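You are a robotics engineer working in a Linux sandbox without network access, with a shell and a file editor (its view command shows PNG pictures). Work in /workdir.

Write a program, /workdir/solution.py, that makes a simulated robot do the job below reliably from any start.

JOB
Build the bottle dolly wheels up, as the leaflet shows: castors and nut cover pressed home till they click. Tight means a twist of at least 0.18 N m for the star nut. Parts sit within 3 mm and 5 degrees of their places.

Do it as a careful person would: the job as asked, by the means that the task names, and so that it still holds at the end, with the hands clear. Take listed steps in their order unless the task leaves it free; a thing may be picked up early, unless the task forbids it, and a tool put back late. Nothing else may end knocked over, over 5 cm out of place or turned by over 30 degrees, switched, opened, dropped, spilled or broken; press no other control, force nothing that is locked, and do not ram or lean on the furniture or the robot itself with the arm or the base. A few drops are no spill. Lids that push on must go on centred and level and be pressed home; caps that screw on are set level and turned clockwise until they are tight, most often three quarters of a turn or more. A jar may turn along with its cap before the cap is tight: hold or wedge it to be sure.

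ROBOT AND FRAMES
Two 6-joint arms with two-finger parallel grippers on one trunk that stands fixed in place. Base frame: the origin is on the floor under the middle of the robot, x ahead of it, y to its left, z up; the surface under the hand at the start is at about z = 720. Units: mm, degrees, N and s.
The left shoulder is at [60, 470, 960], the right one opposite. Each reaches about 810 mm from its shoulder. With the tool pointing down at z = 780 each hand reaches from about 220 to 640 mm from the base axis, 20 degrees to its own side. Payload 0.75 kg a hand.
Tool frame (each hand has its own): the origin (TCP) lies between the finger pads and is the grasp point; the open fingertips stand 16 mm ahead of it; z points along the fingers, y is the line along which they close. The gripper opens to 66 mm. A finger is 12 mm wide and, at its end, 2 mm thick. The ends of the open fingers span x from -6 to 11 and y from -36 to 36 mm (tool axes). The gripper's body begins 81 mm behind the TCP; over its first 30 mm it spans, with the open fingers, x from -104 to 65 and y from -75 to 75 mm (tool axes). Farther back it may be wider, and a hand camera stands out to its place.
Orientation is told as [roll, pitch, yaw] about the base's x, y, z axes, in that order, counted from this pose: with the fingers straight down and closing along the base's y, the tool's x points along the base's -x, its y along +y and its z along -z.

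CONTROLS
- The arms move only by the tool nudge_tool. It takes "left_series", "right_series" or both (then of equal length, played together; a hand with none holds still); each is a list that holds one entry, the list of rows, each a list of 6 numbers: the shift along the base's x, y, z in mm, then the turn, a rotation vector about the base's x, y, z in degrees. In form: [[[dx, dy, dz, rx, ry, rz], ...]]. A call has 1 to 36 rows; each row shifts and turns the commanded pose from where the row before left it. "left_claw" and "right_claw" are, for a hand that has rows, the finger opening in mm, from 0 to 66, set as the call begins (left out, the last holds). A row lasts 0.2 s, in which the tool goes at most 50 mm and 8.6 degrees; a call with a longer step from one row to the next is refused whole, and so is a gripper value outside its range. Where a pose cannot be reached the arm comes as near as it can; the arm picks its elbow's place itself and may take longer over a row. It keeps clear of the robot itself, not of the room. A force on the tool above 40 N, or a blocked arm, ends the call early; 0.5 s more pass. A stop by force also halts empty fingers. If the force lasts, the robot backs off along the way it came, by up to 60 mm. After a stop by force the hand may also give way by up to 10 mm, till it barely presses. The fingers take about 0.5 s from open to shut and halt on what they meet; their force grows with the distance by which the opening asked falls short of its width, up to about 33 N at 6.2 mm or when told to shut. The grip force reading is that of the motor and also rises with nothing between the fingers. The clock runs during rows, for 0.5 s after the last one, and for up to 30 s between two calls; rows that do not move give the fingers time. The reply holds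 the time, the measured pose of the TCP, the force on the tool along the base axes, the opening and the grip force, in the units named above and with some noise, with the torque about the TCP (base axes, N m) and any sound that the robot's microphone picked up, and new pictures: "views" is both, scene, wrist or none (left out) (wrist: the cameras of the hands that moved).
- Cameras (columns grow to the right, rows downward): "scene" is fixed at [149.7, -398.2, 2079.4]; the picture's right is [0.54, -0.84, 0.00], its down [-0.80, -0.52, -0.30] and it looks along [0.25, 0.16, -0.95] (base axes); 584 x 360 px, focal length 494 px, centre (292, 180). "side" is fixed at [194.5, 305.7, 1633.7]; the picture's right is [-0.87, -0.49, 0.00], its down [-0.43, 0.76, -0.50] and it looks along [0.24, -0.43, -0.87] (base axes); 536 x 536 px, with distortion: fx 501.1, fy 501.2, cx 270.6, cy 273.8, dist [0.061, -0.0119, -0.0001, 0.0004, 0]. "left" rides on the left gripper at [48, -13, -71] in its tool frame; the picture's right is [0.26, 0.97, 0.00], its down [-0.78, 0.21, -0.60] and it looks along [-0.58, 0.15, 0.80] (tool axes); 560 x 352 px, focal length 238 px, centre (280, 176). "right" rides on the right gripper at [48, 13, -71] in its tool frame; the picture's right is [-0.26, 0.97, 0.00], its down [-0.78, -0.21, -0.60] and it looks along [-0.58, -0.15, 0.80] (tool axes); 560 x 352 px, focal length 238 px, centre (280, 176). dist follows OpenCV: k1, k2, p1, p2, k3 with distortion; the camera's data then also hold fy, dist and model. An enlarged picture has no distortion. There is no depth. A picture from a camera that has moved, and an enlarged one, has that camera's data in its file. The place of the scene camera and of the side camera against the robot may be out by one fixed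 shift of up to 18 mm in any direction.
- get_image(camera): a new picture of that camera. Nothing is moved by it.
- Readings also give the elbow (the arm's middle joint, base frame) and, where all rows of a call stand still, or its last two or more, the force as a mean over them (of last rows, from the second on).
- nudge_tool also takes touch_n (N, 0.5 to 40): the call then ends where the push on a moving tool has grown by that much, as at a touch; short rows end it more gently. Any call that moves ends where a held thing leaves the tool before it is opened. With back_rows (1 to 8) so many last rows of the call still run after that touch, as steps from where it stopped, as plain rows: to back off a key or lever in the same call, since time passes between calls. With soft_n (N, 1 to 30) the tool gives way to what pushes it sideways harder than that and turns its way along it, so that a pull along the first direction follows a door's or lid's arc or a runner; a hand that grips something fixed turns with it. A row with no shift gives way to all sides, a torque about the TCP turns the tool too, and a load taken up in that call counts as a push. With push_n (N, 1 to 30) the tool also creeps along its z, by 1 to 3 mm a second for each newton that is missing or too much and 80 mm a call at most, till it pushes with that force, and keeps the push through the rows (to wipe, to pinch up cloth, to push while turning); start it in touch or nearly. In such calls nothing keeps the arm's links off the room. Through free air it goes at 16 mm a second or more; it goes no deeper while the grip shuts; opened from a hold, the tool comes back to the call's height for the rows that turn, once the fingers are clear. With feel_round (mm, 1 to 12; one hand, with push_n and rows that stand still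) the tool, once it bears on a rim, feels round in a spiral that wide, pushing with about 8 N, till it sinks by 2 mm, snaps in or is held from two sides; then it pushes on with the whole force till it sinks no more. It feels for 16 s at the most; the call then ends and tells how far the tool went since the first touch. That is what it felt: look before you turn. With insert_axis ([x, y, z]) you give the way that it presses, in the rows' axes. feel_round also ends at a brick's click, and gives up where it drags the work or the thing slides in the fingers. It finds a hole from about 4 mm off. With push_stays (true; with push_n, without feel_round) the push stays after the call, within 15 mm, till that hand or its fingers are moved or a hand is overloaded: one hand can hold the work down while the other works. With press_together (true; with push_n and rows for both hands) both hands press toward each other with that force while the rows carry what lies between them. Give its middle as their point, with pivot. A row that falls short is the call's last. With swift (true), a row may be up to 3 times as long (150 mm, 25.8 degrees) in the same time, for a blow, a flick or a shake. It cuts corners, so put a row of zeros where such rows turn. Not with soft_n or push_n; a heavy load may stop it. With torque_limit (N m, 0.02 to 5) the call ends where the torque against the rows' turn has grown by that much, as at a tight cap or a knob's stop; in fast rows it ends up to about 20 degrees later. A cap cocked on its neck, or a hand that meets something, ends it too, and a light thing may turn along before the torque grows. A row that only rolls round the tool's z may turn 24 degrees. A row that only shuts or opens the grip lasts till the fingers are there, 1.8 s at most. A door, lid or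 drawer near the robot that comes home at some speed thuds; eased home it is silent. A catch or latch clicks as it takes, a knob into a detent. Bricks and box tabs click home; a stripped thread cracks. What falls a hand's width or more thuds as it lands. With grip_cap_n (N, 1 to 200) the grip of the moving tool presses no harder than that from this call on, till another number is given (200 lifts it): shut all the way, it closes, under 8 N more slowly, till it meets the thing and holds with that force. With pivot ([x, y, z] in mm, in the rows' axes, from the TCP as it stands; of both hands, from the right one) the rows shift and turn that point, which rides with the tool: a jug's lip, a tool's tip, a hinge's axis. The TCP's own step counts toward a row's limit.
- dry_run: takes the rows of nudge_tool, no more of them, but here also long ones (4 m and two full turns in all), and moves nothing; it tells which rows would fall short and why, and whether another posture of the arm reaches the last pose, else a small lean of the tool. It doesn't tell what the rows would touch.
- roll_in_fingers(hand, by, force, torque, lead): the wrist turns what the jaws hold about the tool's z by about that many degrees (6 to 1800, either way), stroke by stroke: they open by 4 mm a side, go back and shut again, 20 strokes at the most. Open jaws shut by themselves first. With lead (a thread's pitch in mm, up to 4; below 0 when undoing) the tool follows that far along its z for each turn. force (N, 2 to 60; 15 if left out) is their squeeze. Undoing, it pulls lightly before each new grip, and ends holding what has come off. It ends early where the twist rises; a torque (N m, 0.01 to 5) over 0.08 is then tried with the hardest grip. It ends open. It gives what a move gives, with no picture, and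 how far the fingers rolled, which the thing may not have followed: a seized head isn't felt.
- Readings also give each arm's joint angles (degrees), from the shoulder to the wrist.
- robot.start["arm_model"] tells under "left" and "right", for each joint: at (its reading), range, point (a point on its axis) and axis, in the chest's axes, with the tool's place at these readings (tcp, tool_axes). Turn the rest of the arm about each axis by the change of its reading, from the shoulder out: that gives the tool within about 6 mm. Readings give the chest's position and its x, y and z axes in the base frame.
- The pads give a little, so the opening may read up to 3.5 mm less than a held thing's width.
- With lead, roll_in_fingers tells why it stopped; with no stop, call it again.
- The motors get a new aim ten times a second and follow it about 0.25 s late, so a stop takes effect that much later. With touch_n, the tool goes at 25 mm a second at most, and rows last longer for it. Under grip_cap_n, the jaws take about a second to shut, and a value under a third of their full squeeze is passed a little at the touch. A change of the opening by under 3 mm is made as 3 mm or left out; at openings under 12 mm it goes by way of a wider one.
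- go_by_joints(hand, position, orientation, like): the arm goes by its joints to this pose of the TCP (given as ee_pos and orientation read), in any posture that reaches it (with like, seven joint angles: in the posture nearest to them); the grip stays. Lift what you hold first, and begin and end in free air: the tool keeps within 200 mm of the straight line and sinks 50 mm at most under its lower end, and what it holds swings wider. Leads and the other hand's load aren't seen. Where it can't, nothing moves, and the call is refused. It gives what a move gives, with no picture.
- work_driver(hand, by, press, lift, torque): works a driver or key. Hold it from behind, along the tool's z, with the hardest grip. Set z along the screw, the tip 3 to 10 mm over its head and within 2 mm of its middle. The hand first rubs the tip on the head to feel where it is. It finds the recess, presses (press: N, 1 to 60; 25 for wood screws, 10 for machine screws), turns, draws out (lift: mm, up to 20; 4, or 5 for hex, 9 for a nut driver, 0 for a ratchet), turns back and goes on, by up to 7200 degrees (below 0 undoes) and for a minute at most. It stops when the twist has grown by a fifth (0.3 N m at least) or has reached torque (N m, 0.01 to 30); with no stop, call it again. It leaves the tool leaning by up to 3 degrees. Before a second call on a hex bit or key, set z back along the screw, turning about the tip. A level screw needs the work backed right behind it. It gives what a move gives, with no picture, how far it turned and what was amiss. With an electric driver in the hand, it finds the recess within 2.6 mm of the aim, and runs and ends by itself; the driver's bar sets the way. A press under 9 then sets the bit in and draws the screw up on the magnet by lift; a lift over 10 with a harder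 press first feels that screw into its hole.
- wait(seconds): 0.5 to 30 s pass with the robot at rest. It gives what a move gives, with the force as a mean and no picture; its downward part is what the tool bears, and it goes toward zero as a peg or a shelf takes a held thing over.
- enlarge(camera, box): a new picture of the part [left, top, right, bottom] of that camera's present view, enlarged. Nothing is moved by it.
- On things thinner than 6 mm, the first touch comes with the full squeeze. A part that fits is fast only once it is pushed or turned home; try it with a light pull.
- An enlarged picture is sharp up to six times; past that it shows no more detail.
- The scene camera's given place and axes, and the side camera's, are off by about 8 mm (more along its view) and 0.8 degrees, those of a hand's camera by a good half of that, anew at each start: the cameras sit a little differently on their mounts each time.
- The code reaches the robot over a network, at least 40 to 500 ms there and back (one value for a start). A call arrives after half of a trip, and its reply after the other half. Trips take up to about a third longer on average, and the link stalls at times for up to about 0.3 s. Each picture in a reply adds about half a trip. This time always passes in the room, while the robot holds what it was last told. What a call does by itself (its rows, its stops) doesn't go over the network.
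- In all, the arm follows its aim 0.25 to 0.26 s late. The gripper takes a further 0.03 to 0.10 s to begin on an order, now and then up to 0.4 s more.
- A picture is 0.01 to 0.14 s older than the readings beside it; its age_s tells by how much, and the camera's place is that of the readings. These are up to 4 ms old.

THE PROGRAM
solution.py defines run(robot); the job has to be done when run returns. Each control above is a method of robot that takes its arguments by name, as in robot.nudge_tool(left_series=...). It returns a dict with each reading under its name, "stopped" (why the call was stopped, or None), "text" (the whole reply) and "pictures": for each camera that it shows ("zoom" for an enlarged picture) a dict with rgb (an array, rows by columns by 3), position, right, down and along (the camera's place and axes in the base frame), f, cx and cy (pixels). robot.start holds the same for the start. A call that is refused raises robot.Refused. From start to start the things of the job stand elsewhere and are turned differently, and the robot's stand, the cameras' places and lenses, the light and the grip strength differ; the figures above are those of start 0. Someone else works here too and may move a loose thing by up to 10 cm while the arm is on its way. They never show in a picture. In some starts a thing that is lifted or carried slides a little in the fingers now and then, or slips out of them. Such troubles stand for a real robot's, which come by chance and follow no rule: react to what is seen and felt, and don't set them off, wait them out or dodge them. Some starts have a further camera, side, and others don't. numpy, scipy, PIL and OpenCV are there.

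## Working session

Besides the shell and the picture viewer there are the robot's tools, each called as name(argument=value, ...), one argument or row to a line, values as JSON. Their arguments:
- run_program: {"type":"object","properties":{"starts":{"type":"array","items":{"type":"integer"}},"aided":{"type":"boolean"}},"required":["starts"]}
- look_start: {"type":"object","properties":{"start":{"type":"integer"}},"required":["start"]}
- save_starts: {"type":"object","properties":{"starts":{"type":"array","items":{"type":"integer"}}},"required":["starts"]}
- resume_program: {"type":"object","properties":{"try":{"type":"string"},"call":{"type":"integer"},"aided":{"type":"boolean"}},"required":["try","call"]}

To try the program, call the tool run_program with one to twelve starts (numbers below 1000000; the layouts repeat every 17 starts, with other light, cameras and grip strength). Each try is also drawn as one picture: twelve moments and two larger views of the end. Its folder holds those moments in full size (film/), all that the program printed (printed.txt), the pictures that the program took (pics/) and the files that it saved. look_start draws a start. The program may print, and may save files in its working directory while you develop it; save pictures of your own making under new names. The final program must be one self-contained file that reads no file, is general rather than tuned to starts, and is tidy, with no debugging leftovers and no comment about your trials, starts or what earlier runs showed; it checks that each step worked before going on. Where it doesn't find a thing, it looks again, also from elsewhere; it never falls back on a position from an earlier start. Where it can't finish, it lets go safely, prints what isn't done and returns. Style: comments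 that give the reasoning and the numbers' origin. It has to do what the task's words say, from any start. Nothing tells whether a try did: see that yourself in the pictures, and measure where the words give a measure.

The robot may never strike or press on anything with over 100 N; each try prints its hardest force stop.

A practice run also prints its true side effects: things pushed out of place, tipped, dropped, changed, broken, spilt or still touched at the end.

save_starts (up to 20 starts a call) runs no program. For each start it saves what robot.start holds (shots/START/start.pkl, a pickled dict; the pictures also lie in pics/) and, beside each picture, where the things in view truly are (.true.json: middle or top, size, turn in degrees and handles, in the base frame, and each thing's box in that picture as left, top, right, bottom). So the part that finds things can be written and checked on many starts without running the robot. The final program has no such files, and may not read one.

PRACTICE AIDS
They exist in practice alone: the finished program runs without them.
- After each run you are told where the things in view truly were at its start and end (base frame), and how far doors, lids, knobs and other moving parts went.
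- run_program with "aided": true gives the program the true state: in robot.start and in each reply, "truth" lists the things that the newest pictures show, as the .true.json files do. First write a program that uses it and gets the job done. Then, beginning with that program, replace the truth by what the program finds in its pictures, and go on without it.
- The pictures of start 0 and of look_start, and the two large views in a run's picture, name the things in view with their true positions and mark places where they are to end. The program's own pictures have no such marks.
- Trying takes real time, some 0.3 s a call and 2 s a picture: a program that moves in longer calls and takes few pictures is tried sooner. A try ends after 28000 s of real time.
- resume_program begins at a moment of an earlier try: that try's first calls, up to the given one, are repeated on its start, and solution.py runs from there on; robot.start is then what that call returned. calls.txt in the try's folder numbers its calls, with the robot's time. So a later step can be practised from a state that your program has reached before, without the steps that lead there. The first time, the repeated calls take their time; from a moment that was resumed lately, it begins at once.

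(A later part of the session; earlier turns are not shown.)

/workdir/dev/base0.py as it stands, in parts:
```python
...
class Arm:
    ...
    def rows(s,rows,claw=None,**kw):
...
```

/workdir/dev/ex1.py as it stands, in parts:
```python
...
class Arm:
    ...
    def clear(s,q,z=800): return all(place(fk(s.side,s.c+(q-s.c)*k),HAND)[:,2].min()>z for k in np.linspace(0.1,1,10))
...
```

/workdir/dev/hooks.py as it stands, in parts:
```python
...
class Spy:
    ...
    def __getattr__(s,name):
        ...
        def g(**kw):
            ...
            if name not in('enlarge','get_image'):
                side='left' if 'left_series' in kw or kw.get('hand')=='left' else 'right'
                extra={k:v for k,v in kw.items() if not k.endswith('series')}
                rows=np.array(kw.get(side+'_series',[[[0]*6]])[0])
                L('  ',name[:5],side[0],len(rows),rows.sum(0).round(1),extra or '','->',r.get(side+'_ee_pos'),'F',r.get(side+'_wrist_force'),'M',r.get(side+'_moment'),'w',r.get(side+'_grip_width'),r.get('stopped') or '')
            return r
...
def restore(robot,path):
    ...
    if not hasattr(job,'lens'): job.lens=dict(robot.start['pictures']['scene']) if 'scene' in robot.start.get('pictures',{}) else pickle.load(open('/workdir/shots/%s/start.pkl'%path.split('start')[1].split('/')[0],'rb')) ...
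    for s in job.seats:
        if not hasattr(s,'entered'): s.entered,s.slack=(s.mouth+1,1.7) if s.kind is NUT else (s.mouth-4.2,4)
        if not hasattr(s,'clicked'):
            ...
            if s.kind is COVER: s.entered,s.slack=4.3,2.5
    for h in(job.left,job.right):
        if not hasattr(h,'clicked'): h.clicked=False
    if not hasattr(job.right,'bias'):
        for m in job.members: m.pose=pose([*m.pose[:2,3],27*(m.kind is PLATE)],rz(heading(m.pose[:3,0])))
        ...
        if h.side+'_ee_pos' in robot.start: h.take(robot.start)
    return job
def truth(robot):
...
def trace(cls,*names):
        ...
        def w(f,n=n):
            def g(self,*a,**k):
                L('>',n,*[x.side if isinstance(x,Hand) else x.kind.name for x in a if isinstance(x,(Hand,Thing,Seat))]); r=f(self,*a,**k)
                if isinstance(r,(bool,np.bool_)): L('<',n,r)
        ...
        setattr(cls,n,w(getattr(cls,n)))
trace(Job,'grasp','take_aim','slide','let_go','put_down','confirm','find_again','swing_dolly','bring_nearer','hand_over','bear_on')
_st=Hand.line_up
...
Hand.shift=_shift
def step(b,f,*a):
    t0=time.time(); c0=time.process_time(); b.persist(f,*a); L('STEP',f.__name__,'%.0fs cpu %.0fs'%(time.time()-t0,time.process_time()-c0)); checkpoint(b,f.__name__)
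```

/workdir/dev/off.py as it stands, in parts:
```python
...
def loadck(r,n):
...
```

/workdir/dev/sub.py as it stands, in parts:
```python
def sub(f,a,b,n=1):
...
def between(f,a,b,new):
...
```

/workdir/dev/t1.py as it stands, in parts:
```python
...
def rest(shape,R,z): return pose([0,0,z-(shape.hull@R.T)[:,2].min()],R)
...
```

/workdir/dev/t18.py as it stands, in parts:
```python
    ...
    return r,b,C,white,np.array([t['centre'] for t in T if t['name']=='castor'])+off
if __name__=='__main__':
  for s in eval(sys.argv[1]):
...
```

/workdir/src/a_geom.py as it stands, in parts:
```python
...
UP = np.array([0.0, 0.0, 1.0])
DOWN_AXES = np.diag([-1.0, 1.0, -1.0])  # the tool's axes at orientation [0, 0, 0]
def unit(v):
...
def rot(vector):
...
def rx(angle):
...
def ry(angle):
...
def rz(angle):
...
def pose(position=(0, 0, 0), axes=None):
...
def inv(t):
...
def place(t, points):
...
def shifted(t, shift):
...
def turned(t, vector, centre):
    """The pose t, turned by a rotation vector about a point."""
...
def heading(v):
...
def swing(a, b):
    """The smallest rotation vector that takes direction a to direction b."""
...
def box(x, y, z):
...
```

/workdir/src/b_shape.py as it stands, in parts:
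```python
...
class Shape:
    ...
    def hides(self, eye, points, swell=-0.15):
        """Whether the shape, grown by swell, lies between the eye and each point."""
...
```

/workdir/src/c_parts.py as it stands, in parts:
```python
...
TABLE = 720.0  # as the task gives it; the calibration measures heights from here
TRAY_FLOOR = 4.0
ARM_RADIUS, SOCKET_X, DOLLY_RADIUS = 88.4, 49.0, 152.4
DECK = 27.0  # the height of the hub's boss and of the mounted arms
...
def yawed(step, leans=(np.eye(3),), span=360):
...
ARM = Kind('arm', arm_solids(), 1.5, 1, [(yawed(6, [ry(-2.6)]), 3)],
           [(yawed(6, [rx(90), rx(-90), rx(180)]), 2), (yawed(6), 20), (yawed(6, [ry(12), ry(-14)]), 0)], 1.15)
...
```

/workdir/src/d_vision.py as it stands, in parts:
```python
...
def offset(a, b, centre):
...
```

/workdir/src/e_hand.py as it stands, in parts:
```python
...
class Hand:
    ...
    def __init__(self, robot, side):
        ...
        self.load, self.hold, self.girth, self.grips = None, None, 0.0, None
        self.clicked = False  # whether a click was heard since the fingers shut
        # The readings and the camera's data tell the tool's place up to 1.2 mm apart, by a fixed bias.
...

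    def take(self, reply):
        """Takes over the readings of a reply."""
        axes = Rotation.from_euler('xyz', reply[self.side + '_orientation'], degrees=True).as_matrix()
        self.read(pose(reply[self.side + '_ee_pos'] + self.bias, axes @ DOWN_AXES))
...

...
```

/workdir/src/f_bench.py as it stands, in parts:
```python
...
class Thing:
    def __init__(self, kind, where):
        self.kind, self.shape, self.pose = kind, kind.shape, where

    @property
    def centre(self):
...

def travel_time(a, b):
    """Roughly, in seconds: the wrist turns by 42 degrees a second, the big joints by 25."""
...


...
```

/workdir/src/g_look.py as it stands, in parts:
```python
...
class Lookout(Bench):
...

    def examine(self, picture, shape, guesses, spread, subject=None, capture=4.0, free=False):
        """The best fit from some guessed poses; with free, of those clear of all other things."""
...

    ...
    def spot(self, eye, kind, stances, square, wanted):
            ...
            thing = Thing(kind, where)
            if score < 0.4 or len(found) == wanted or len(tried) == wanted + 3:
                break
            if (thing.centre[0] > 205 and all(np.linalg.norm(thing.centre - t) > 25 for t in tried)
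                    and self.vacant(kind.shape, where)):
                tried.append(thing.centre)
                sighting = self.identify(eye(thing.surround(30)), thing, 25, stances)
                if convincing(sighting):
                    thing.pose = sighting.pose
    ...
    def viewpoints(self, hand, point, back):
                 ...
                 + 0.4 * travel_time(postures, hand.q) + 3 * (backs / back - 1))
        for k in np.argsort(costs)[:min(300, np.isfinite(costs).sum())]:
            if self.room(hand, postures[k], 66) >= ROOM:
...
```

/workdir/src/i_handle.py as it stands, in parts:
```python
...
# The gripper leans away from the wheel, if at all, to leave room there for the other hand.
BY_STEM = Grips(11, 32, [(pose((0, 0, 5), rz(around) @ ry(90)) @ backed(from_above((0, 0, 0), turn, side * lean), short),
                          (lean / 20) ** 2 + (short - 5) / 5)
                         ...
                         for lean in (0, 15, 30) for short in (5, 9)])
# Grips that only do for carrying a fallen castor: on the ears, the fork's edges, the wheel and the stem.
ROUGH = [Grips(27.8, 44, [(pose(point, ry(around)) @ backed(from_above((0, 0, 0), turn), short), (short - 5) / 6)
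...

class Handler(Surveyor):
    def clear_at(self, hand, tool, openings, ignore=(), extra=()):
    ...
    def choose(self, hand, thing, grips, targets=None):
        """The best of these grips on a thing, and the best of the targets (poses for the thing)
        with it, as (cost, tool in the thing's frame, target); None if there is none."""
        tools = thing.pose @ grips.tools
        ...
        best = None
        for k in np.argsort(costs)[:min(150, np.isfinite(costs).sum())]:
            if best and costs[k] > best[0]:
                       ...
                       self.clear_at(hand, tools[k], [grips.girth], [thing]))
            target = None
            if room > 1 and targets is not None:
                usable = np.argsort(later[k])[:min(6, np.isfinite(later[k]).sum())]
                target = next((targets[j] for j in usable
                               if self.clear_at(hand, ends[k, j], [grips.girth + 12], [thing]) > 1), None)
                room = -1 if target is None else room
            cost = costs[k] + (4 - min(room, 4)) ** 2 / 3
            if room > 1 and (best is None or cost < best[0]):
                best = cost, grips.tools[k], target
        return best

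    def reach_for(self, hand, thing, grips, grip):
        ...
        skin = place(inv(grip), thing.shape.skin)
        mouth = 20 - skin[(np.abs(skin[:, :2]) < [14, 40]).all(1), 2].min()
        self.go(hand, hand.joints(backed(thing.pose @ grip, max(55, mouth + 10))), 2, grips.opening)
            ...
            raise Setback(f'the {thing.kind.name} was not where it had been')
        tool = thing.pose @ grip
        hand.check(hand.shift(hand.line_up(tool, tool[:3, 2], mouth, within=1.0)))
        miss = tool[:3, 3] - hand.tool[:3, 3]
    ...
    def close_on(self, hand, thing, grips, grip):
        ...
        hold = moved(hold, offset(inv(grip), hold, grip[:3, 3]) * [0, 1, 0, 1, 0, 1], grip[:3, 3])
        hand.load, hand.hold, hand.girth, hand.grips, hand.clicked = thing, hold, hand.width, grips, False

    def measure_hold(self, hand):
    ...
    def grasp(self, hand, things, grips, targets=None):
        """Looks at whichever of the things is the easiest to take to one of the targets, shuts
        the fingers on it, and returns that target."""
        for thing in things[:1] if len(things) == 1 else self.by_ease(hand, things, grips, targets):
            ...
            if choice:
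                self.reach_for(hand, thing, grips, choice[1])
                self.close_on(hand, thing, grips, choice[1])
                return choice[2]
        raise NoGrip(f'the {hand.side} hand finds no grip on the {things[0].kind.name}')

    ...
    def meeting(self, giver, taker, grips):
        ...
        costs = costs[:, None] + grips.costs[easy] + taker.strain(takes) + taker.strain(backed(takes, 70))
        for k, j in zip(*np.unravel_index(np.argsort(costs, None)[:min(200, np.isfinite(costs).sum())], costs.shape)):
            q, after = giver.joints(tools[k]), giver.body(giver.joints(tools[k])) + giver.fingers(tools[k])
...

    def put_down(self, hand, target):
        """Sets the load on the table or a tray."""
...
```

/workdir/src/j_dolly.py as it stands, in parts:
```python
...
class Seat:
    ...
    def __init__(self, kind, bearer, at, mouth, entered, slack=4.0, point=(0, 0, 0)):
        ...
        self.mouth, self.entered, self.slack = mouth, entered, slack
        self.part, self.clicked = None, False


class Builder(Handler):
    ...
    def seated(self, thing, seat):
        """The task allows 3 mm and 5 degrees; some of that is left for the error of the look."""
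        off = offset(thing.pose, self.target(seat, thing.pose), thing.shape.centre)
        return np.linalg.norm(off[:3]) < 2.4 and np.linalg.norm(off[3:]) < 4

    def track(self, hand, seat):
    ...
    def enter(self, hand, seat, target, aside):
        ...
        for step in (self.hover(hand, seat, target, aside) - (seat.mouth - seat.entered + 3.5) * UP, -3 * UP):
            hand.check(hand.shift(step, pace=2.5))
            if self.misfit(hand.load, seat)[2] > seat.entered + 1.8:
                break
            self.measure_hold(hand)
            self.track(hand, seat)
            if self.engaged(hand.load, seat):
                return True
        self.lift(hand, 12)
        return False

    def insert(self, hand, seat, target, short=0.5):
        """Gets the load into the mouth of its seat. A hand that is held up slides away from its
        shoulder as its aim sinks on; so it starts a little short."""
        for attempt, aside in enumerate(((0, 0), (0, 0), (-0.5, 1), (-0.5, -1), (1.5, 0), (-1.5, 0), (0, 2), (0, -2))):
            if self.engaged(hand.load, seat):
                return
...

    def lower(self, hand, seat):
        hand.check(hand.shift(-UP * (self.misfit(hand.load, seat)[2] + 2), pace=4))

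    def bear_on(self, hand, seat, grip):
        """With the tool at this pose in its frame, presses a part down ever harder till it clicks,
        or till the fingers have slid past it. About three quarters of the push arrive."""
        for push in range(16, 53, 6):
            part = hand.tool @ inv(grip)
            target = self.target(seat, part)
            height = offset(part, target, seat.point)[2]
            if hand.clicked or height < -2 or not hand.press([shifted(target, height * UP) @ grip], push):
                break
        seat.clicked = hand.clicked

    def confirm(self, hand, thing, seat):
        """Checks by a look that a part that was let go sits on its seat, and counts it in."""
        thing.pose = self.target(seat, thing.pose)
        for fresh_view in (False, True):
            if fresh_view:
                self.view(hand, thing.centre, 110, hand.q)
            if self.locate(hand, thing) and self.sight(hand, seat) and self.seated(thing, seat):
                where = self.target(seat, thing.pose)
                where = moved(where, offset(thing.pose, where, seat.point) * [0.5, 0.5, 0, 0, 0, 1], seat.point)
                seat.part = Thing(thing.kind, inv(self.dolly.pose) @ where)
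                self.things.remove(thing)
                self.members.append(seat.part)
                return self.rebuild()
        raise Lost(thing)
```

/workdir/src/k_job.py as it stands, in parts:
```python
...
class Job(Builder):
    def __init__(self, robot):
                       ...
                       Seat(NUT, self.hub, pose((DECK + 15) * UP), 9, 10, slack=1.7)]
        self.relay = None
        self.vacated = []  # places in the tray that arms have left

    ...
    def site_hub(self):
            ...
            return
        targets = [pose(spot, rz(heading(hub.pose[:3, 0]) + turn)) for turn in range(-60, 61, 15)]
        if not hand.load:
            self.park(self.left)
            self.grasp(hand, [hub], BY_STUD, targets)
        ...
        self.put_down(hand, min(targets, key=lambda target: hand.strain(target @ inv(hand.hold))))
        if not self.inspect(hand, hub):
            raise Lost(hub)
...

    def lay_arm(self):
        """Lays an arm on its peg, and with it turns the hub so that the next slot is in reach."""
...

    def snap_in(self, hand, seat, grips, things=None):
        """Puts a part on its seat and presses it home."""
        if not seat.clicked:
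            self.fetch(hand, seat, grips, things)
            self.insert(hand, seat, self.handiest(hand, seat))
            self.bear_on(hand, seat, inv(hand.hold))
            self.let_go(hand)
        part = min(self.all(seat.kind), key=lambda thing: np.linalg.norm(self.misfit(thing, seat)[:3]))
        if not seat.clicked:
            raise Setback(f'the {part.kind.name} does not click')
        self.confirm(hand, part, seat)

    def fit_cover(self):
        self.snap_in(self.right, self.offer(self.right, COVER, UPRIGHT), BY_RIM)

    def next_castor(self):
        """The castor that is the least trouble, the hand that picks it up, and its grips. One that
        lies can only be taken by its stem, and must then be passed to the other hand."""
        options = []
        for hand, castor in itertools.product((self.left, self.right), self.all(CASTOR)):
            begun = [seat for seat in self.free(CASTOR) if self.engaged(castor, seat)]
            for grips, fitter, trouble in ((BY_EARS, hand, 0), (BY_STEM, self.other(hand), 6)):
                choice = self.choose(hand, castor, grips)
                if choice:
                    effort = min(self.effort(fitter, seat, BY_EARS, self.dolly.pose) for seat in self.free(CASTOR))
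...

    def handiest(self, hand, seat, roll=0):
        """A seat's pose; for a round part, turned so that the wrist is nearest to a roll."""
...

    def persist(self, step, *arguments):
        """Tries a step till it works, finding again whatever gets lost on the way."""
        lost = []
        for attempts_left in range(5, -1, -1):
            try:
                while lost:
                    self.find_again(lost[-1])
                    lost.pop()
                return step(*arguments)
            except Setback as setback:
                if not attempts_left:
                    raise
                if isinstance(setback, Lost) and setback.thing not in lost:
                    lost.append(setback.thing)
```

```bash
cd /workdir; cat dev/m11.py dev/m10.py dev/t16.py dev/off.py dev/sub.py dev/fits.py; ls runs | tail -20
```

```text
_id=Lookout.identify
def _ident(self,picture,thing,reach,stances):
    s=_id(self,picture,thing,reach,stances); c=place(s.pose,thing.shape.centre)
    T=[t for t in _S['truth'] if t['name'].endswith(thing.kind.name)]
    d=min([np.hypot(*(c[:2]-t['centre'][:2])) for t in T],default=-1)
    L('IDENT',thing.kind.name.split()[-1],'d%.0f e%.2f w%.2f c%.2f s%.2f'%(d,s.edges,s.weakest,s.colour,s.seen),c,'tilt %.0f'%angle_between(s.pose[:3,2],UP),convincing(s))
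    return s
Lookout.identify=_ident
def run(robot):
    robot=Spy(robot); b=Job(robot); b.park(b.left,b.right); _S['truth']=truth(robot)
    try:
        step(b,b.calibrate,b.right); step(b,b.take_stock)
    except Setback as e: P('gave up',e)
    for t in _S['truth']:
        K=[x for x in b.things if t['name'].endswith(x.kind.name)]
        if K and min(np.hypot(*(x.centre[:2]-t['centre'][:2])) for x in K)>18: P('MISSED',t['name'],t['centre'])

def run(robot):
    robot=Spy(robot); b=restore(robot,'/workdir/runs/034_start6/ck_662.pkl'); b.relay=None
    try:
        while b.free(CASTOR): step(b,b.fit_castor); tr(robot,'castor')
    except Setback as e: P('gave up',e)
exec(open('/workdir/dev/off.py').read())
CK={1:('024_start1',85),2:('019_start2',98),3:('025_start3',104),5:('019_start5',96),6:('024_start6',84),8:('025_start8',101),9:('025_start9',101),10:('025_start10',101),11:('025_start11',97),12:('025_start12',105)}
for s,(r,n) in CK.items():
    b=loadck(r,n); h=b.right
    for hh in (b.left,b.right): hh.q=PARKED[hh.side]
    b.things=[t for t in b.things if t.kind in (RACK,TRAY) or t.kind is CASTOR and t.tilt>3]
    for c in b.all(CASTOR):
        t=time.time(); out=[]
        for g in [BY_EARS,BY_STEM]+ROUGH:
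            ch=b.choose(h,c,g); out.append('%5.1f(%2.0f)'%(ch[0],angle_between((c.pose@ch[1])[:3,2],-UP)) if ch else '    -    ')
        print(s,'tilt %3.0f'%c.tilt,'r %.0f'%np.linalg.norm((c.centre-SHOULDERS['right'])[:2]),*out,'%.1fs'%(time.time()-t))
import os,sys,glob,json
_cwd=os.getcwd(); os.chdir('/tmp')
exec(''.join(open(f).read() for f in sorted(glob.glob('/workdir/src/*.py')))+open('/workdir/dev/hooks.py').read())
os.chdir(_cwd)
def rundir(r): return sorted(glob.glob('/workdir/runs/%s*'%r))[-1]
def zoomdata(r,n):
    d=json.load(open(rundir(r)+'/pics/%03d_zoom.json'%n)); d['rgb']=cv2.imread(rundir(r)+'/pics/%03d_zoom.png'%n)[...,::-1].copy(); return d
def loadck(r,n):
    class U(pickle.Unpickler):
        def persistent_load(s,i): return None if i=='robot' else KINDS[i[1:]] if i[0]=='K' else KINDS[i[1:]].shape if i[0]=='S' else globals()[i[1:]]
    return U(open(rundir(r)+'/ck_%d.pkl'%n,'rb')).load()[0]
def sheet(ims,cols,fn='/workdir/view/a.png',sc=1):
    if sc!=1: ims=[cv2.resize(i,None,fx=sc,fy=sc,interpolation=cv2.INTER_AREA if sc<1 else cv2.INTER_CUBIC) for i in ims]
    H=max(i.shape[0] for i in ims); W=max(i.shape[1] for i in ims)
    M=np.zeros(((len(ims)+cols-1)//cols*H,cols*W,3),np.uint8)
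    for k,im in enumerate(ims): M[k//cols*H:k//cols*H+im.shape[0],k%cols*W:k%cols*W+im.shape[1]]=im
    cv2.imwrite(fn,M[...,::-1])
def cams(r):
    out={}
    with open(rundir(r)+'/cams.pkl','rb') as f:
        while True:
            try: n,z,c,fi=pickle.load(f); out[n]=(z,c,fi)
            except EOFError: return out
def pic_of(r,n):
    C=cams(r); z,c,fi=C[n]; z-=min(v[0] for v in C.values())-1; F=sorted(glob.glob(rundir(r)+'/pics/*_zoom.json'),key=lambda f:int(os.path.basename(f).split('_')[0]))
    f=F[len(F)-len(C)+z-1]
    return Picture(zoomdata(r,int(os.path.basename(f).split('_')[0])),c,[(FINGERS[k],w) for k,w in fi])
def wire(pic,shape,T,im,col=(0,255,0)):
    for u in pic.project(place(T,shape.points[shape.visible_edges(place(inv(T),pic.pose[:3,3]))])):
        if abs(u).max()<5000: cv2.circle(im,tuple(np.round(u*16).astype(int)),12,col,-1,cv2.LINE_AA,4)
    return im
def sub(f,a,b,n=1):
    f='/workdir/src/'+[x for x in __import__('os').listdir('/workdir/src') if x.startswith(f)][0] if '/' not in f else f
    s=open(f).read(); assert s.count(a)==n,(f,a,s.count(a)); open(f,'w').write(s.replace(a,b))
def between(f,a,b,new):
    f='/workdir/src/'+[x for x in __import__('os').listdir('/workdir/src') if x.startswith(f)][0] if '/' not in f else f
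    s=open(f).read(); i=s.index(a); j=s.index(b,i) if b else len(s); open(f,'w').write(s[:i]+new+s[j:])
import sys,glob,cv2,numpy as np
run=sorted(glob.glob('/workdir/runs/%s*'%sys.argv[1]))[-1]; F=sorted(glob.glob(run+'/fits/*.jpg'))
want=eval(sys.argv[2]) if len(sys.argv)>2 else None
F=[f for f in F if want is None or (want in f if isinstance(want,str) else int(f.split('/')[-1].split('_')[0]) in want)]
cols=int(sys.argv[3]) if len(sys.argv)>3 else 6; W=min(1700//cols,840); H=W*352//560
M=np.zeros(((len(F)+cols-1)//cols*H,cols*W,3),np.uint8)
for k,f in enumerate(F): M[k//cols*H:k//cols*H+H,k%cols*W:k%cols*W+W]=cv2.resize(cv2.imread(f),(W,H),interpolation=cv2.INTER_AREA if W<560 else cv2.INTER_CUBIC)
cv2.imwrite('/workdir/view/a.png',M); print(run,len(F))
027_start6
028_start6
029_start6
030_start6
031_start6
032_start6
033_start6
034_start6
035_start6
036_start6
037_start6
038_start17
038_start20
038_start21
038_start22
038_start24
038_start27
038_start30
038_start32
038_start33
```

```bash
cd /workdir && cat > /tmp/e1.py <<'EOF'
exec(open('/workdir/dev/sub.py').read())
# --- spot
sub('g_',"""            if (thing.centre[0] > 205 and all(np.linalg.norm(thing.centre - t) > 25 for t in tried)
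                    and self.vacant(kind.shape, where)):
                tried.append(thing.centre)
                sighting = self.identify(eye(thing.surround(30)), thing, 25, stances)
                if convincing(sighting):""","""            if (thing.centre[0] > 205 and all(np.linalg.norm(thing.centre - t) > 25 for t in tried)
                    and self.vacant(kind.shape, where) and not self.explained(picture, thing.centre)):
                tried.append(thing.centre)
                sighting = self.identify(eye(thing.surround(30)), thing, 25, stances)
                if convincing(sighting, 0.45):""")
sub('g_',"len(tried) == wanted + 3:","len(tried) == wanted + 4:")
sub('g_',"    def examine(self,","""    def explained(self, picture, point):
        \"\"\"Whether what the picture shows at a point is a known part, before or behind it.\"\"\"
        eye = picture.pose[:3, 3]
        ends = np.array([eye, point + 60 * unit(point - eye)])
        return any(t.shape.hides(*np.split(place(inv(t.pose), ends), 2))[0]
                   for t in self.things if t.kind not in (TRAY, RACK))

    def examine(self,""")
sub('g_',"""        ends = np.array([eye, point + 60 * unit(point - eye)])
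        return any(t.shape.hides(*np.split(place(inv(t.pose), ends), 2))[0]
""","""        beyond = point + 60 * unit(point - eye)
        return any(t.shape.hides(place(inv(t.pose), eye), place(inv(t.pose), [beyond]))[0]
""")
# --- grips
between('i_',"# Grips that only do for carrying","class Handler","""# These only do for carrying a fallen castor: on the ears, on the fork's edges and across the wheel.
ROUGH = [Grips(27.8, 40, [(pose(point, ry(around)) @ backed(from_above((0, 0, 0), turn), short), (short - 5) / 6)
                          for point in ((3, 0, 36), AXLE) for around in range(-135, 136, 15)
                          for turn in (0, 180) for short in (5, 11)]),
         Grips(25.8, 38, [(pose((0.8, 0, 25), rx(side * 90) @ ry(around)) @ backed(from_above((0, 0, 0), turn, lean), short),
                           (short - 10) / 5 + (around / 20) ** 2)
                          for side in (1, -1) for around in (-20, 0, 20) for turn in (90, 270)
                          for lean in range(-45, 46, 15) for short in (10, 16, 22)]),
         Grips(40, 51, [(pose(AXLE, rx(side * 90)) @ backed(from_above((0, 0, 0), turn + aside, lean, roll), short),
                         1 + (short - 10) / 4 + (roll / 15) ** 2 + (aside / 60) ** 2)
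                        for side in (1, -1) for turn in (90, 270) for aside in range(-60, 61, 15)
                        for lean in range(-45, 46, 15) for roll in (-12, 0, 12) for short in (10, 14)])]
# For pressing with the fingertips, which stand TIP_GAP over the part: on the cover's top, and astride
# the wheel so that it cannot roll away.
TIP_GAP = 5.0
ON_TOP = {COVER: Grips(14, 14, [(from_above((0, 0, 26 + TIP_GAP), turn), 0) for turn in range(0, 360, 15)]),
          CASTOR: Grips(18, 18, [(from_above((AXLE[0], 0, 86 + TIP_GAP), turn), 0) for turn in (90, 270)])}


""")
sub('i_',"BY_STEM = Grips(11, 32,","BY_STEM = Grips(11, 28,")
sub('i_',"""        hand.load, hand.hold, hand.girth, hand.grips, hand.clicked = thing, hold, hand.width, grips, False
""","""        hand.load, hand.hold, hand.girth, hand.grips = thing, hold, hand.width, grips
""")
sub('i_',"""        tool = thing.pose @ grip
        hand.check(hand.shift(hand.line_up""","""        tool, hand.clicked = thing.pose @ grip, False
        hand.check(hand.shift(hand.line_up""")
sub('e_',"whether a click was heard since the fingers shut","whether a click was heard since it last reached for a thing")
sub('i_',"""                self.reach_for(hand, thing, grips, choice[1])
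                self.close_on(hand, thing, grips, choice[1])
                return choice[2]
""","""                thing.source = thing.pose
                self.reach_for(hand, thing, grips, choice[1])
                return self.close_on(hand, thing, grips, choice[1])
""")
sub('i_',"""        \"\"\"Looks at whichever of the things is the easiest to take to one of the targets, shuts
        the fingers on it, and returns that target.\"\"\"""","""        \"\"\"Looks at whichever of the things is the easiest to take to one of the targets, and shuts
        the fingers on it.\"\"\"""")
sub('f_',"""        self.kind, self.shape, self.pose = kind, kind.shape, where
""","""        self.kind, self.shape, self.pose = kind, kind.shape, where
        self.source = where  # from where it was last picked up
""")
sub('i_',"""        \"\"\"The best of these grips on a thing, and the best of the targets (poses for the thing)
        with it, as (cost, tool in the thing's frame, target); None if there is none.\"\"\"""",
"""        \"\"\"The best of these grips on a thing with which it can be taken to one of the targets
        (poses for the thing), as (cost, tool in the thing's frame); None if there is none.\"\"\"""")
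sub('i_',"""            target = None
            if room > 1 and targets is not None:
                usable = np.argsort(later[k])[:min(6, np.isfinite(later[k]).sum())]
                target = next((targets[j] for j in usable
                               if self.clear_at(hand, ends[k, j], [grips.girth + 12], [thing]) > 1), None)
                room = -1 if target is None else room
            cost = costs[k] + (4 - min(room, 4)) ** 2 / 3
            if room > 1 and (best is None or cost < best[0]):
                best = cost, grips.tools[k], target
""","""            cost = costs[k] + (4 - min(room, 4)) ** 2 / 3
            if room > 1 and (best is None or cost < best[0]) and (targets is None or any(
                    self.clear_at(hand, ends[k, j], [grips.girth + 12], [thing]) > 1 for j in cheapest(later[k], 6))):
                best = cost, grips.tools[k]
""")
sub('i_',"for k in np.argsort(costs)[:min(150, np.isfinite(costs).sum())]:","for k in cheapest(costs, 150):")
sub('i_',"np.argsort(costs, None)[:min(200, np.isfinite(costs).sum())]","cheapest(costs, 200)")
sub('g_',"np.argsort(costs)[:min(300, np.isfinite(costs).sum())]","cheapest(costs, 300)")
sub('f_',"def travel_time(","""def cheapest(costs, count):
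    \"\"\"The indices of the lowest costs, without infinite ones.\"\"\"
    return np.argsort(costs, None)[:min(count, np.isfinite(costs).sum())]


def travel_time(""")
between('i_',"    def put_down(self",None,"""    def put_down(self, hand, targets):
        \"\"\"Sets the load on the table or a tray, at the handiest of the targets.\"\"\"
        thing, tools = hand.load, np.array(targets) @ inv(hand.hold)
        costs = hand.strain(tools) + hand.strain(shifted(tools, 40 * UP)) + 0.1 * travel_time(hand.joints(tools), hand.q)
        best = next((k for k in cheapest(costs, 40) if self.clear_at(hand, tools[k], [hand.girth + 12]) > -2), None)
        if best is None:
            raise Setback(f'there is no room to put down the {thing.kind.name}')
        self.go(hand, hand.joints(shifted(tools[best], 30 * UP)))
        hand.check(hand.shift(hand.line_up(shifted(tools[best], -3 * UP), -UP, 9, within=2.0), pace=3))
        self.let_go(hand)
        thing.pose = pose([*thing.pose[:2, 3], targets[best][2, 3]], targets[best][:3, :3])

    def move(self, hand, things, grips, targets):
        \"\"\"Takes one of the things, or the one already held, to one of the targets.\"\"\"
        if not hand.load:
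            self.park(self.other(hand))
            self.grasp(hand, things, grips, targets)
            self.lift(hand)
        self.put_down(hand, targets)
""")
# --- dolly
sub('j_',"        self.part, self.clicked = None, False\n","        self.part = None\n")
sub('j_',"""        \"\"\"The task allows 3 mm and 5 degrees; some of that is left for the error of the look.\"\"\"
        off = offset(thing.pose, self.target(seat, thing.pose), thing.shape.centre)
        return np.linalg.norm(off[:3]) < 2.4 and np.linalg.norm(off[3:]) < 4
""","""        \"\"\"The task allows 3 mm and 5 degrees.\"\"\"
        off = offset(thing.pose, self.target(seat, thing.pose), thing.shape.centre)
        return np.linalg.norm(off[:2]) < 3 and abs(off[2]) < 3 and np.linalg.norm(off[3:]) < 4.5
""")
sub('j_',"""            hand.check(hand.shift(step, pace=2.5))
            if self.misfit""","""            hand.check(hand.shift(step, pace=2.5))
            if hand.clicked:
                return True
            if self.misfit""")
between('j_',"        for attempt, aside in enumerate(((0, 0), (0, 0)","    def lower(","""        if self.engaged(hand.load, seat):
            return
        for attempt, aside in enumerate(((0, 0), (0, 0), (-0.5, 1), (-0.5, -1), (1.5, 0), (-1.5, 0), (0, 2), (0, -2))):
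            if attempt % 4 == 0:
                self.take_aim(hand, seat, target)
            if self.enter(hand, seat, target, np.subtract(aside, (short, 0))):
                return
        raise Setback(f'the {seat.kind.name} would not go onto its seat')

""")
between('j_',"    def bear_on(",None,"""    def bear_on(self, hand, seat, grip):
        \"\"\"With the tool at this pose in its frame, presses a part down ever harder till it clicks,
        or till the fingers have slid past it. About three quarters of the push arrive.\"\"\"
        start = hand.tool @ inv(grip)
        for push in range(16, 53, 6):
            part = hand.tool @ inv(grip)
            target = self.target(seat, part)
            height = offset(part, target, seat.point)[2]
            if hand.clicked or height < -3 or not hand.press([shifted(target, height * UP) @ grip], push):
                break
        # A push is never quite upright, and the dolly slides along with it.
        self.dolly.pose = shifted(self.dolly.pose, (hand.tool @ inv(grip) - start)[:3, 3] * [1, 1, 0])

    def count_in(self, thing, seat, where):
        seat.part = Thing(thing.kind, inv(self.dolly.pose) @ where)
        self.things.remove(thing)
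        self.members.append(seat.part)
        self.rebuild()

    def confirm(self, hand, thing, seat):
        \"\"\"Checks by a look that a part that was let go sits on its seat, and counts it in.\"\"\"
        thing.pose = self.target(seat, thing.pose)
        for fresh_view in (False, True):
            if fresh_view:
                self.view(hand, thing.centre, 110, hand.q)
            if self.locate(hand, thing) and self.sight(hand, seat) and self.seated(thing, seat):
                where = self.target(seat, thing.pose)
                play = offset(thing.pose, where, seat.point) * [0.5, 0.5, 0, 0, 0, 1]
                return self.count_in(thing, seat, moved(where, play, seat.point))
        raise Lost(thing)
""")
# --- job
sub('k_',"        self.relay = None\n","")
between('k_',"        targets = [pose(spot, rz(heading(hub.pose","        if not self.inspect(hand, hub):","""        self.move(hand, [hub], BY_STUD, [pose(spot, rz(turn) @ hub.pose[:3, :3]) for turn in range(-60, 61, 15)])
""")
sub('k_',"pose(spot, rz(turn) @ hub.pose[:3, :3]) for turn in range(-60, 61, 15)]","pose(spot, rz(heading(hub.pose[:3, 0]) + turn)) for turn in range(-60, 61, 15)]")
between('k_',"        if not hand.load:\n            places = [p for p","    def lay_arm","""        places = [where for where in self.vacated if self.vacant(ARM.shape, where, hand.load)]
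        if not places:
            raise Setback('no arm is in reach')
        self.move(hand, self.all(ARM), ANYHOW, places[:2])

""")
between('k_',"    def snap_in(","    def fit_cover","""    def snap_in(self, hand, seat, grips, things=None):
        \"\"\"Puts a part on its seat and presses it home: in the fingers or, if it slides in them, from
        above. The click tells that it is home.\"\"\"
        self.fetch(hand, seat, grips, things)
        part, tips = hand.load, ON_TOP[seat.kind]
        self.insert(hand, seat, self.handiest(hand, seat))
        self.bear_on(hand, seat, inv(hand.hold))
        if not hand.clicked:
            self.let_go(hand)
            part.pose = shifted(self.target(seat, part.pose), seat.entered / 2 * UP)
            if not self.inspect(hand, part) or not self.sight(hand, seat):
                raise Lost(part)
            choice = self.engaged(part, seat) and self.choose(hand, part, tips)
            if choice:
                self.reach_for(hand, part, tips, choice[1])
                hand.shift(-TIP_GAP * UP, pace=2.5)
                self.bear_on(hand, seat, backed(choice[1], -TIP_GAP))
        if hand.clicked:
            self.count_in(part, seat, self.target(seat, part.pose))
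        self.let_go(hand)
        if not seat.part:
            raise Setback(f'the {part.kind.name} does not click')

""")
between('k_',"    def next_castor(","    def handiest","""    def clearings(self, castor):
        \"\"\"Poses for a castor in the empty half of its tray, with room all round it. It can rest on an
        ear, on its back, or on its wheel and stem; the two nearest of these attitudes are offered.\"\"\"
        spots = place(self.all(RACK)[0].pose, box((-45, -70, -95), (-45, 0, 45), (0,)))
        others = [t.centre for t in self.all(CASTOR) if t is not castor]
        crowding = sum(np.maximum(110 - np.linalg.norm(spots - centre, axis=1), 0) for centre in others)
        spot = spots[np.argmin(crowding + np.maximum(300 - spots[:, 0], 0) + 0.2 * np.linalg.norm(spots - spots[4], axis=1))]
        rests = sorted((rx(90), rx(-90), ry(-94), ry(65)), key=lambda rest: -rest[2] @ castor.pose[2, :3])
        return [pose([*(spot - axes @ castor.shape.centre)[:2], TABLE + TRAY_FLOOR - (castor.shape.hull @ axes[2]).min()], axes)
                for axes in yawed(30, rests[:2])]

    def next_castor(self):
        \"\"\"The castor that is the least trouble, the hand that picks it up, and its grips. One that
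        lies is taken by its stem and passed to the other hand; if its stem is hard to get at, it is
        first moved into the open.\"\"\"
        options = []
        for hand, castor in itertools.product((self.left, self.right), self.all(CASTOR)):
            begun = [seat for seat in self.free(CASTOR) if self.engaged(castor, seat)]
            for grips, trouble in [(BY_EARS, 0), (BY_STEM, 6)] + [(grips, 11) for grips in ROUGH]:
                if trouble - 100 * len(begun) < min((option[0] for option in options), default=np.inf):
                    choice = self.choose(hand, castor, grips, self.clearings(castor) if grips in ROUGH else None)
                    if choice:
                        options.append((choice[0] + trouble - 100 * len(begun), castor, hand, grips))
        if not options:
            raise NoGrip('no castor can be gripped as it lies')
        return min(options, key=lambda option: option[0])[1:]

    def fit_castor(self):
        holder = next((hand for hand in (self.left, self.right) if hand.load), None)
        castor, hand, grips = (holder.load, holder, holder.grips) if holder else self.next_castor()
        if grips in ROUGH:
            self.move(hand, [castor], grips, self.clearings(castor))
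            grips = BY_STEM
        fitter = hand if grips is BY_EARS else self.other(hand)
        seat = self.offer(fitter, CASTOR, BY_EARS)
        if grips is BY_STEM:
            if not hand.load:
                self.park(fitter)
                self.grasp(hand, [castor], BY_STEM)
                self.lift(hand)
            self.hand_over(hand, BY_EARS)
        self.snap_in(fitter, seat, BY_EARS, [castor])

""")
between('k_',"    def persist(",None,"""    def persist(self, step, *arguments):
        \"\"\"Tries a step till it works, finding again whatever gets lost on the way.\"\"\"
        lost = []
        for attempts_left in range(7, -1, -1):
            try:
                while lost:
                    self.find_again(lost[-1])
                    lost.pop()
                return step(*arguments)
            except (Setback, self.robot.Refused) as setback:
                if not attempts_left:
                    raise
                if isinstance(setback, Lost) and setback.thing not in lost:
                    lost.append(setback.thing)

    def add(self, kind, count):
        \"\"\"Fits one more part of a kind, unless so many are on already.\"\"\"
        steps = {ARM: self.lay_arm, PLATE: self.lay_plate, NUT: self.screw_nut, COVER: self.fit_cover,
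                 CASTOR: self.fit_castor}
        if len(self.mounted(kind)) < count:
            steps[kind]()

    def work(self):
        self.persist(self.calibrate, self.right)
        self.persist(self.take_stock)
        self.persist(self.site_hub)
        self.persist(self.calibrate, self.left)
        for kind, count in PARTS.items():
            for k in range(count):
                self.persist(self.add, kind, k + 1)

    def withdraw(self, hand):
        \"\"\"Leaves a load on its seat or where it came from, and takes the hand out of the way.\"\"\"
        thing = hand.load
        if thing and any(self.engaged(thing, seat) for seat in self.free(thing.kind)):
            self.let_go(hand)
        elif thing:
            floor, choices = place(thing.source, thing.shape.hull)[:, 2].min(), [thing.source[:3, :3]]
            choices += yawed(30, [rot(swing(hand.tool[:3, 2], -UP)) @ thing.pose[:3, :3]])
            self.put_down(hand, [pose([*thing.source[:2, 3], floor - (thing.shape.hull @ axes[2]).min()], axes)
                                 for axes in choices])
        self.park(hand)


def run(robot):
    job = Job(robot)
    try:
        job.work()
    except (Setback, robot.Refused) as setback:
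        print('Cannot finish:', setback)
    for hand in (job.left, job.right):
        try:
            job.withdraw(hand)
        except (Setback, robot.Refused) as setback:
            print(f'The {hand.side} hand stays where it is:', setback)
    missing = [f'{count - len(job.mounted(kind))} x {kind.name}' for kind, count in PARTS.items()
               if len(job.mounted(kind)) < count]
    print('Not fitted: ' + ', '.join(missing) if missing else 'The dolly is built.')
""")
EOF
python3 /tmp/e1.py && grep -n "clicked\|relay\|choice\[2\]" src/*.py dev/hooks.py
```

```text
src/e_hand.py:89:        self.clicked = False  # whether a click was heard since it last reached for a thing
src/e_hand.py:106:        self.clicked |= bool(re.search('heard:.*(snap|click)', reply.get('text', '')))
src/i_handle.py:112:        tool, hand.clicked = thing.pose @ grip, False
src/j_dolly.py:163:            if hand.clicked:
src/j_dolly.py:197:            if hand.clicked or height < -3 or not hand.press([shifted(target, height * UP) @ grip], push):
src/k_job.py:218:        if not hand.clicked:
src/k_job.py:228:        if hand.clicked:
dev/hooks.py:70:        if not hasattr(s,'clicked'):
dev/hooks.py:71:            s.clicked=False
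dev/hooks.py:74:        if not hasattr(h,'clicked'): h.clicked=False
```

```bash
cd /workdir && python3 - <<'EOF'
exec(open('/workdir/dev/sub.py').read())
sub('i_',"mouth = 20 - skin[(np.abs(skin[:, :2]) < [14, 40]).all(1), 2].min()","mouth = max(20 - skin[(np.abs(skin[:, :2]) < [14, 40]).all(1), 2].min(), 3)")
h='/workdir/dev/hooks.py'
between(h,"    for s in job.seats:\n        if not hasattr(s,'entered')","    for h in(job.left,job.right):\n        if not hasattr(h,'bias'):","")
between(h,"    for h in(job.left,job.right):\n        if not hasattr(h,'bias'):","    return job","""    for h in(job.left,job.right):
        if h.side+'_ee_pos' in robot.start: h.take(robot.start)
""")
between(h,"def step(b,f,*a):",None,"""_pe=Job.persist
def _persist(self,f,*a):
    t0=time.time(); c0=time.process_time(); n=_S['n']; _pe(self,f,*a)
    if _S['n']>n:
        name=f.__name__+' '+' '.join(x.side if isinstance(x,Hand) else x.name if isinstance(x,Kind) else str(x) for x in a)
        L('STEP',name,'%.0fs cpu %.0fs'%(time.time()-t0,time.process_time()-c0)); checkpoint(self,name)
Job.persist=_persist
def step(b,f,*a): b.persist(f,*a)
_run=run
def run(robot): _run(Spy(robot)); L('END cpu %.0f'%time.process_time())
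""")
sub(h,"'hand_over','bear_on')","'hand_over','bear_on','move','search','withdraw')")
sub(h,"x.side if isinstance(x,Hand) else x.kind.name for x in a if isinstance(x,(Hand,Thing,Seat))]","x.side if isinstance(x,Hand) else x.name if isinstance(x,Kind) else x.kind.name for x in a if isinstance(x,(Hand,Thing,Seat,Kind))]")
EOF
cat > dev/mock.py <<'EOF'
# ideal-world smoke test of the planning: python3 dev/mock.py RUN CK
exec(open('/workdir/dev/off.py').read())
import traceback
class Ref(Exception): pass
class Mock:
    Refused=Ref
    def __init__(s,b): s.b=b; s.n=0; s.rows=0; s.start={}
    def nudge_tool(s,**kw):
        side='left' if 'left_series' in kw else 'right'; h=getattr(s.b,side); rows=np.array(kw[side+'_series'][0])
        assert np.isfinite(rows).all() and len(rows)<=36 and np.linalg.norm(rows[:,:3],axis=1).max()<=50 and np.linalg.norm(rows[:,3:],axis=1).max()<=8.6,rows
        s.n+=1; s.rows+=len(rows); _S['n']+=1
        if not hasattr(h,'cmd'): h.cmd=forward(side,h.aim)
        for r in rows: h.cmd=moved(h.cmd,r,np.zeros(3))
        a=inverse(side,h.cmd); q=a+sag(a); q=a+sag(q); t=forward(side,q)
        w=kw.get(side+'_claw',h.width)
        if w==0: w=s.girth
        return {side+'_ee_pos':t[:3,3]-h.bias,side+'_orientation':Rotation.from_matrix(t[:3,:3]@DOWN_AXES).as_euler('xyz',degrees=True),side+'_grip_width':w,side+'_wrist_force':[0,0,0],side+'_moment':[0,0,0]}
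def mock(b):
    m=Mock(b); b.robot=b.left.robot=b.right.robot=m
    for h in(b.left,b.right): h.clicked=False
    for t in b.things: t.source=t.pose
    return m
PLAY[:]=1e-3
_fo=Hand.follow
def fo(self,*a,**k):
    _fo(self,*a,**k); self.cmd=forward(self.side,self.aim)
Hand.follow=fo
_co=Handler.close_on
def co(self,hand,thing,grips,grip): self.robot.girth=grips.girth; return _co(self,hand,thing,grips,grip)
Handler.close_on=co
Lookout.locate=lambda *a,**k:True
Lookout.locate_neighbours=lambda *a:None
Handler.measure_hold=lambda *a:True
Builder.track=lambda *a:Sighting(pose(),1,1,1,1)
Surveyor.calibrate=lambda *a:None
Job.take_stock=lambda *a:None
def bo(self,hand,seat,grip):
    hand.press([self.target(seat,hand.tool@inv(grip))@grip],0); hand.clicked=True
Builder.bear_on=bo
def tw(self,hand,seat,span,push):
    self.tw=getattr(self,'tw',0)+1
    hand.press([turned(hand.tool,-a*UP,self.target(seat)[:3,3]) for a in np.linspace(0,span,30)],0); return self.tw>3
Job.twist=tw
checkpoint=lambda *a:None
EV=[]
def L(*a):
    if a[0] in('SETBACK','STEP') or a[0]=='>' and a[1] in('swing_dolly','bring_nearer','hand_over','move'): EV.append(' '.join(map(str,a)).replace('STEP add ','').replace('> ',''))
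if __name__=='__main__':
    for r,n in zip(sys.argv[1::2],sys.argv[2::2]):
        b=loadck(r,int(n)); m=mock(b); EV.clear(); t0=time.time()
        if not hasattr(b,'vacated'): b.vacated=[]
        b.seats=[s for s in b.seats if hasattr(s,'entered')] or Job.__new__(Job) and None
        if b.seats is None:
            b.seats=[Seat(ARM,b.hub,pose(axes=rz(72*k))@pose([ARM_RADIUS,0,0]),21.4,17.2,point=(-46.2,0,5.2)) for k in range(5)]+[Seat(PLATE,b.hub,pose(DECK*UP),24,19.8),Seat(NUT,b.hub,pose((DECK+15)*UP),9,10,slack=1.7)]
        try: b.work()
        except Exception as e: traceback.print_exc(limit=-4)
        import re as _re
        print(r,n,m.n,'calls',m.rows,'rows %.0fs:'%(time.time()-t0),'; '.join(_re.sub(r' \d+s cpu',' ',e) for e in EV),flush=True)
EOF
sed -i "s/        try: b.work()/        try: [b.persist(b.add,kind,k+1) for kind,count in PARTS.items() for k in range(count)]/" dev/mock.py
timeout 550 python3 dev/mock.py 037_start6 873 025_start3 104
```

```text
037_start6 873 205 calls 1121 rows 14s: swing_dolly; hand_over right; SETBACK the castor does not click; SETBACK the castor does not click; SETBACK the castor does not click; SETBACK the castor does not click; SETBACK the castor does not click; SETBACK the castor does not click; SETBACK the castor does not click; SETBACK the castor does not click
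025_start3 104 1 calls 17 rows 0s: Traceback (most recent call last):
  File "<string>", line 2115, in persist
  File "<string>", line 2127, in add
  File "<string>", line 2099, in fit_castor
  File "<string>", line 2053, in snap_in
Setback: the castor does not click
Traceback (most recent call last):
  File "/workdir/dev/mock.py", line 26, in fo
    _fo(self,*a,**k); self.cmd=forward(self.side,self.aim)
    ~~~^^^^^^^^^^^^^
  File "<string>", line 832, in follow
  File "<string>", line 802, in play
  File "/workdir/dev/mock.py", line 17, in nudge_tool
    return {side+'_ee_pos':t[:3,3]-h.bias,side+'_orientation':Rotation.from_matrix(t[:3,:3]@DOWN_AXES).as_euler('xyz',degrees=True),side+'_grip_width':w,side+'_wrist_force':[0,0,0],side+'_moment':[0,0,0]}
                                   ^^^^^^
AttributeError: 'Hand' object has no attribute 'bias'
```

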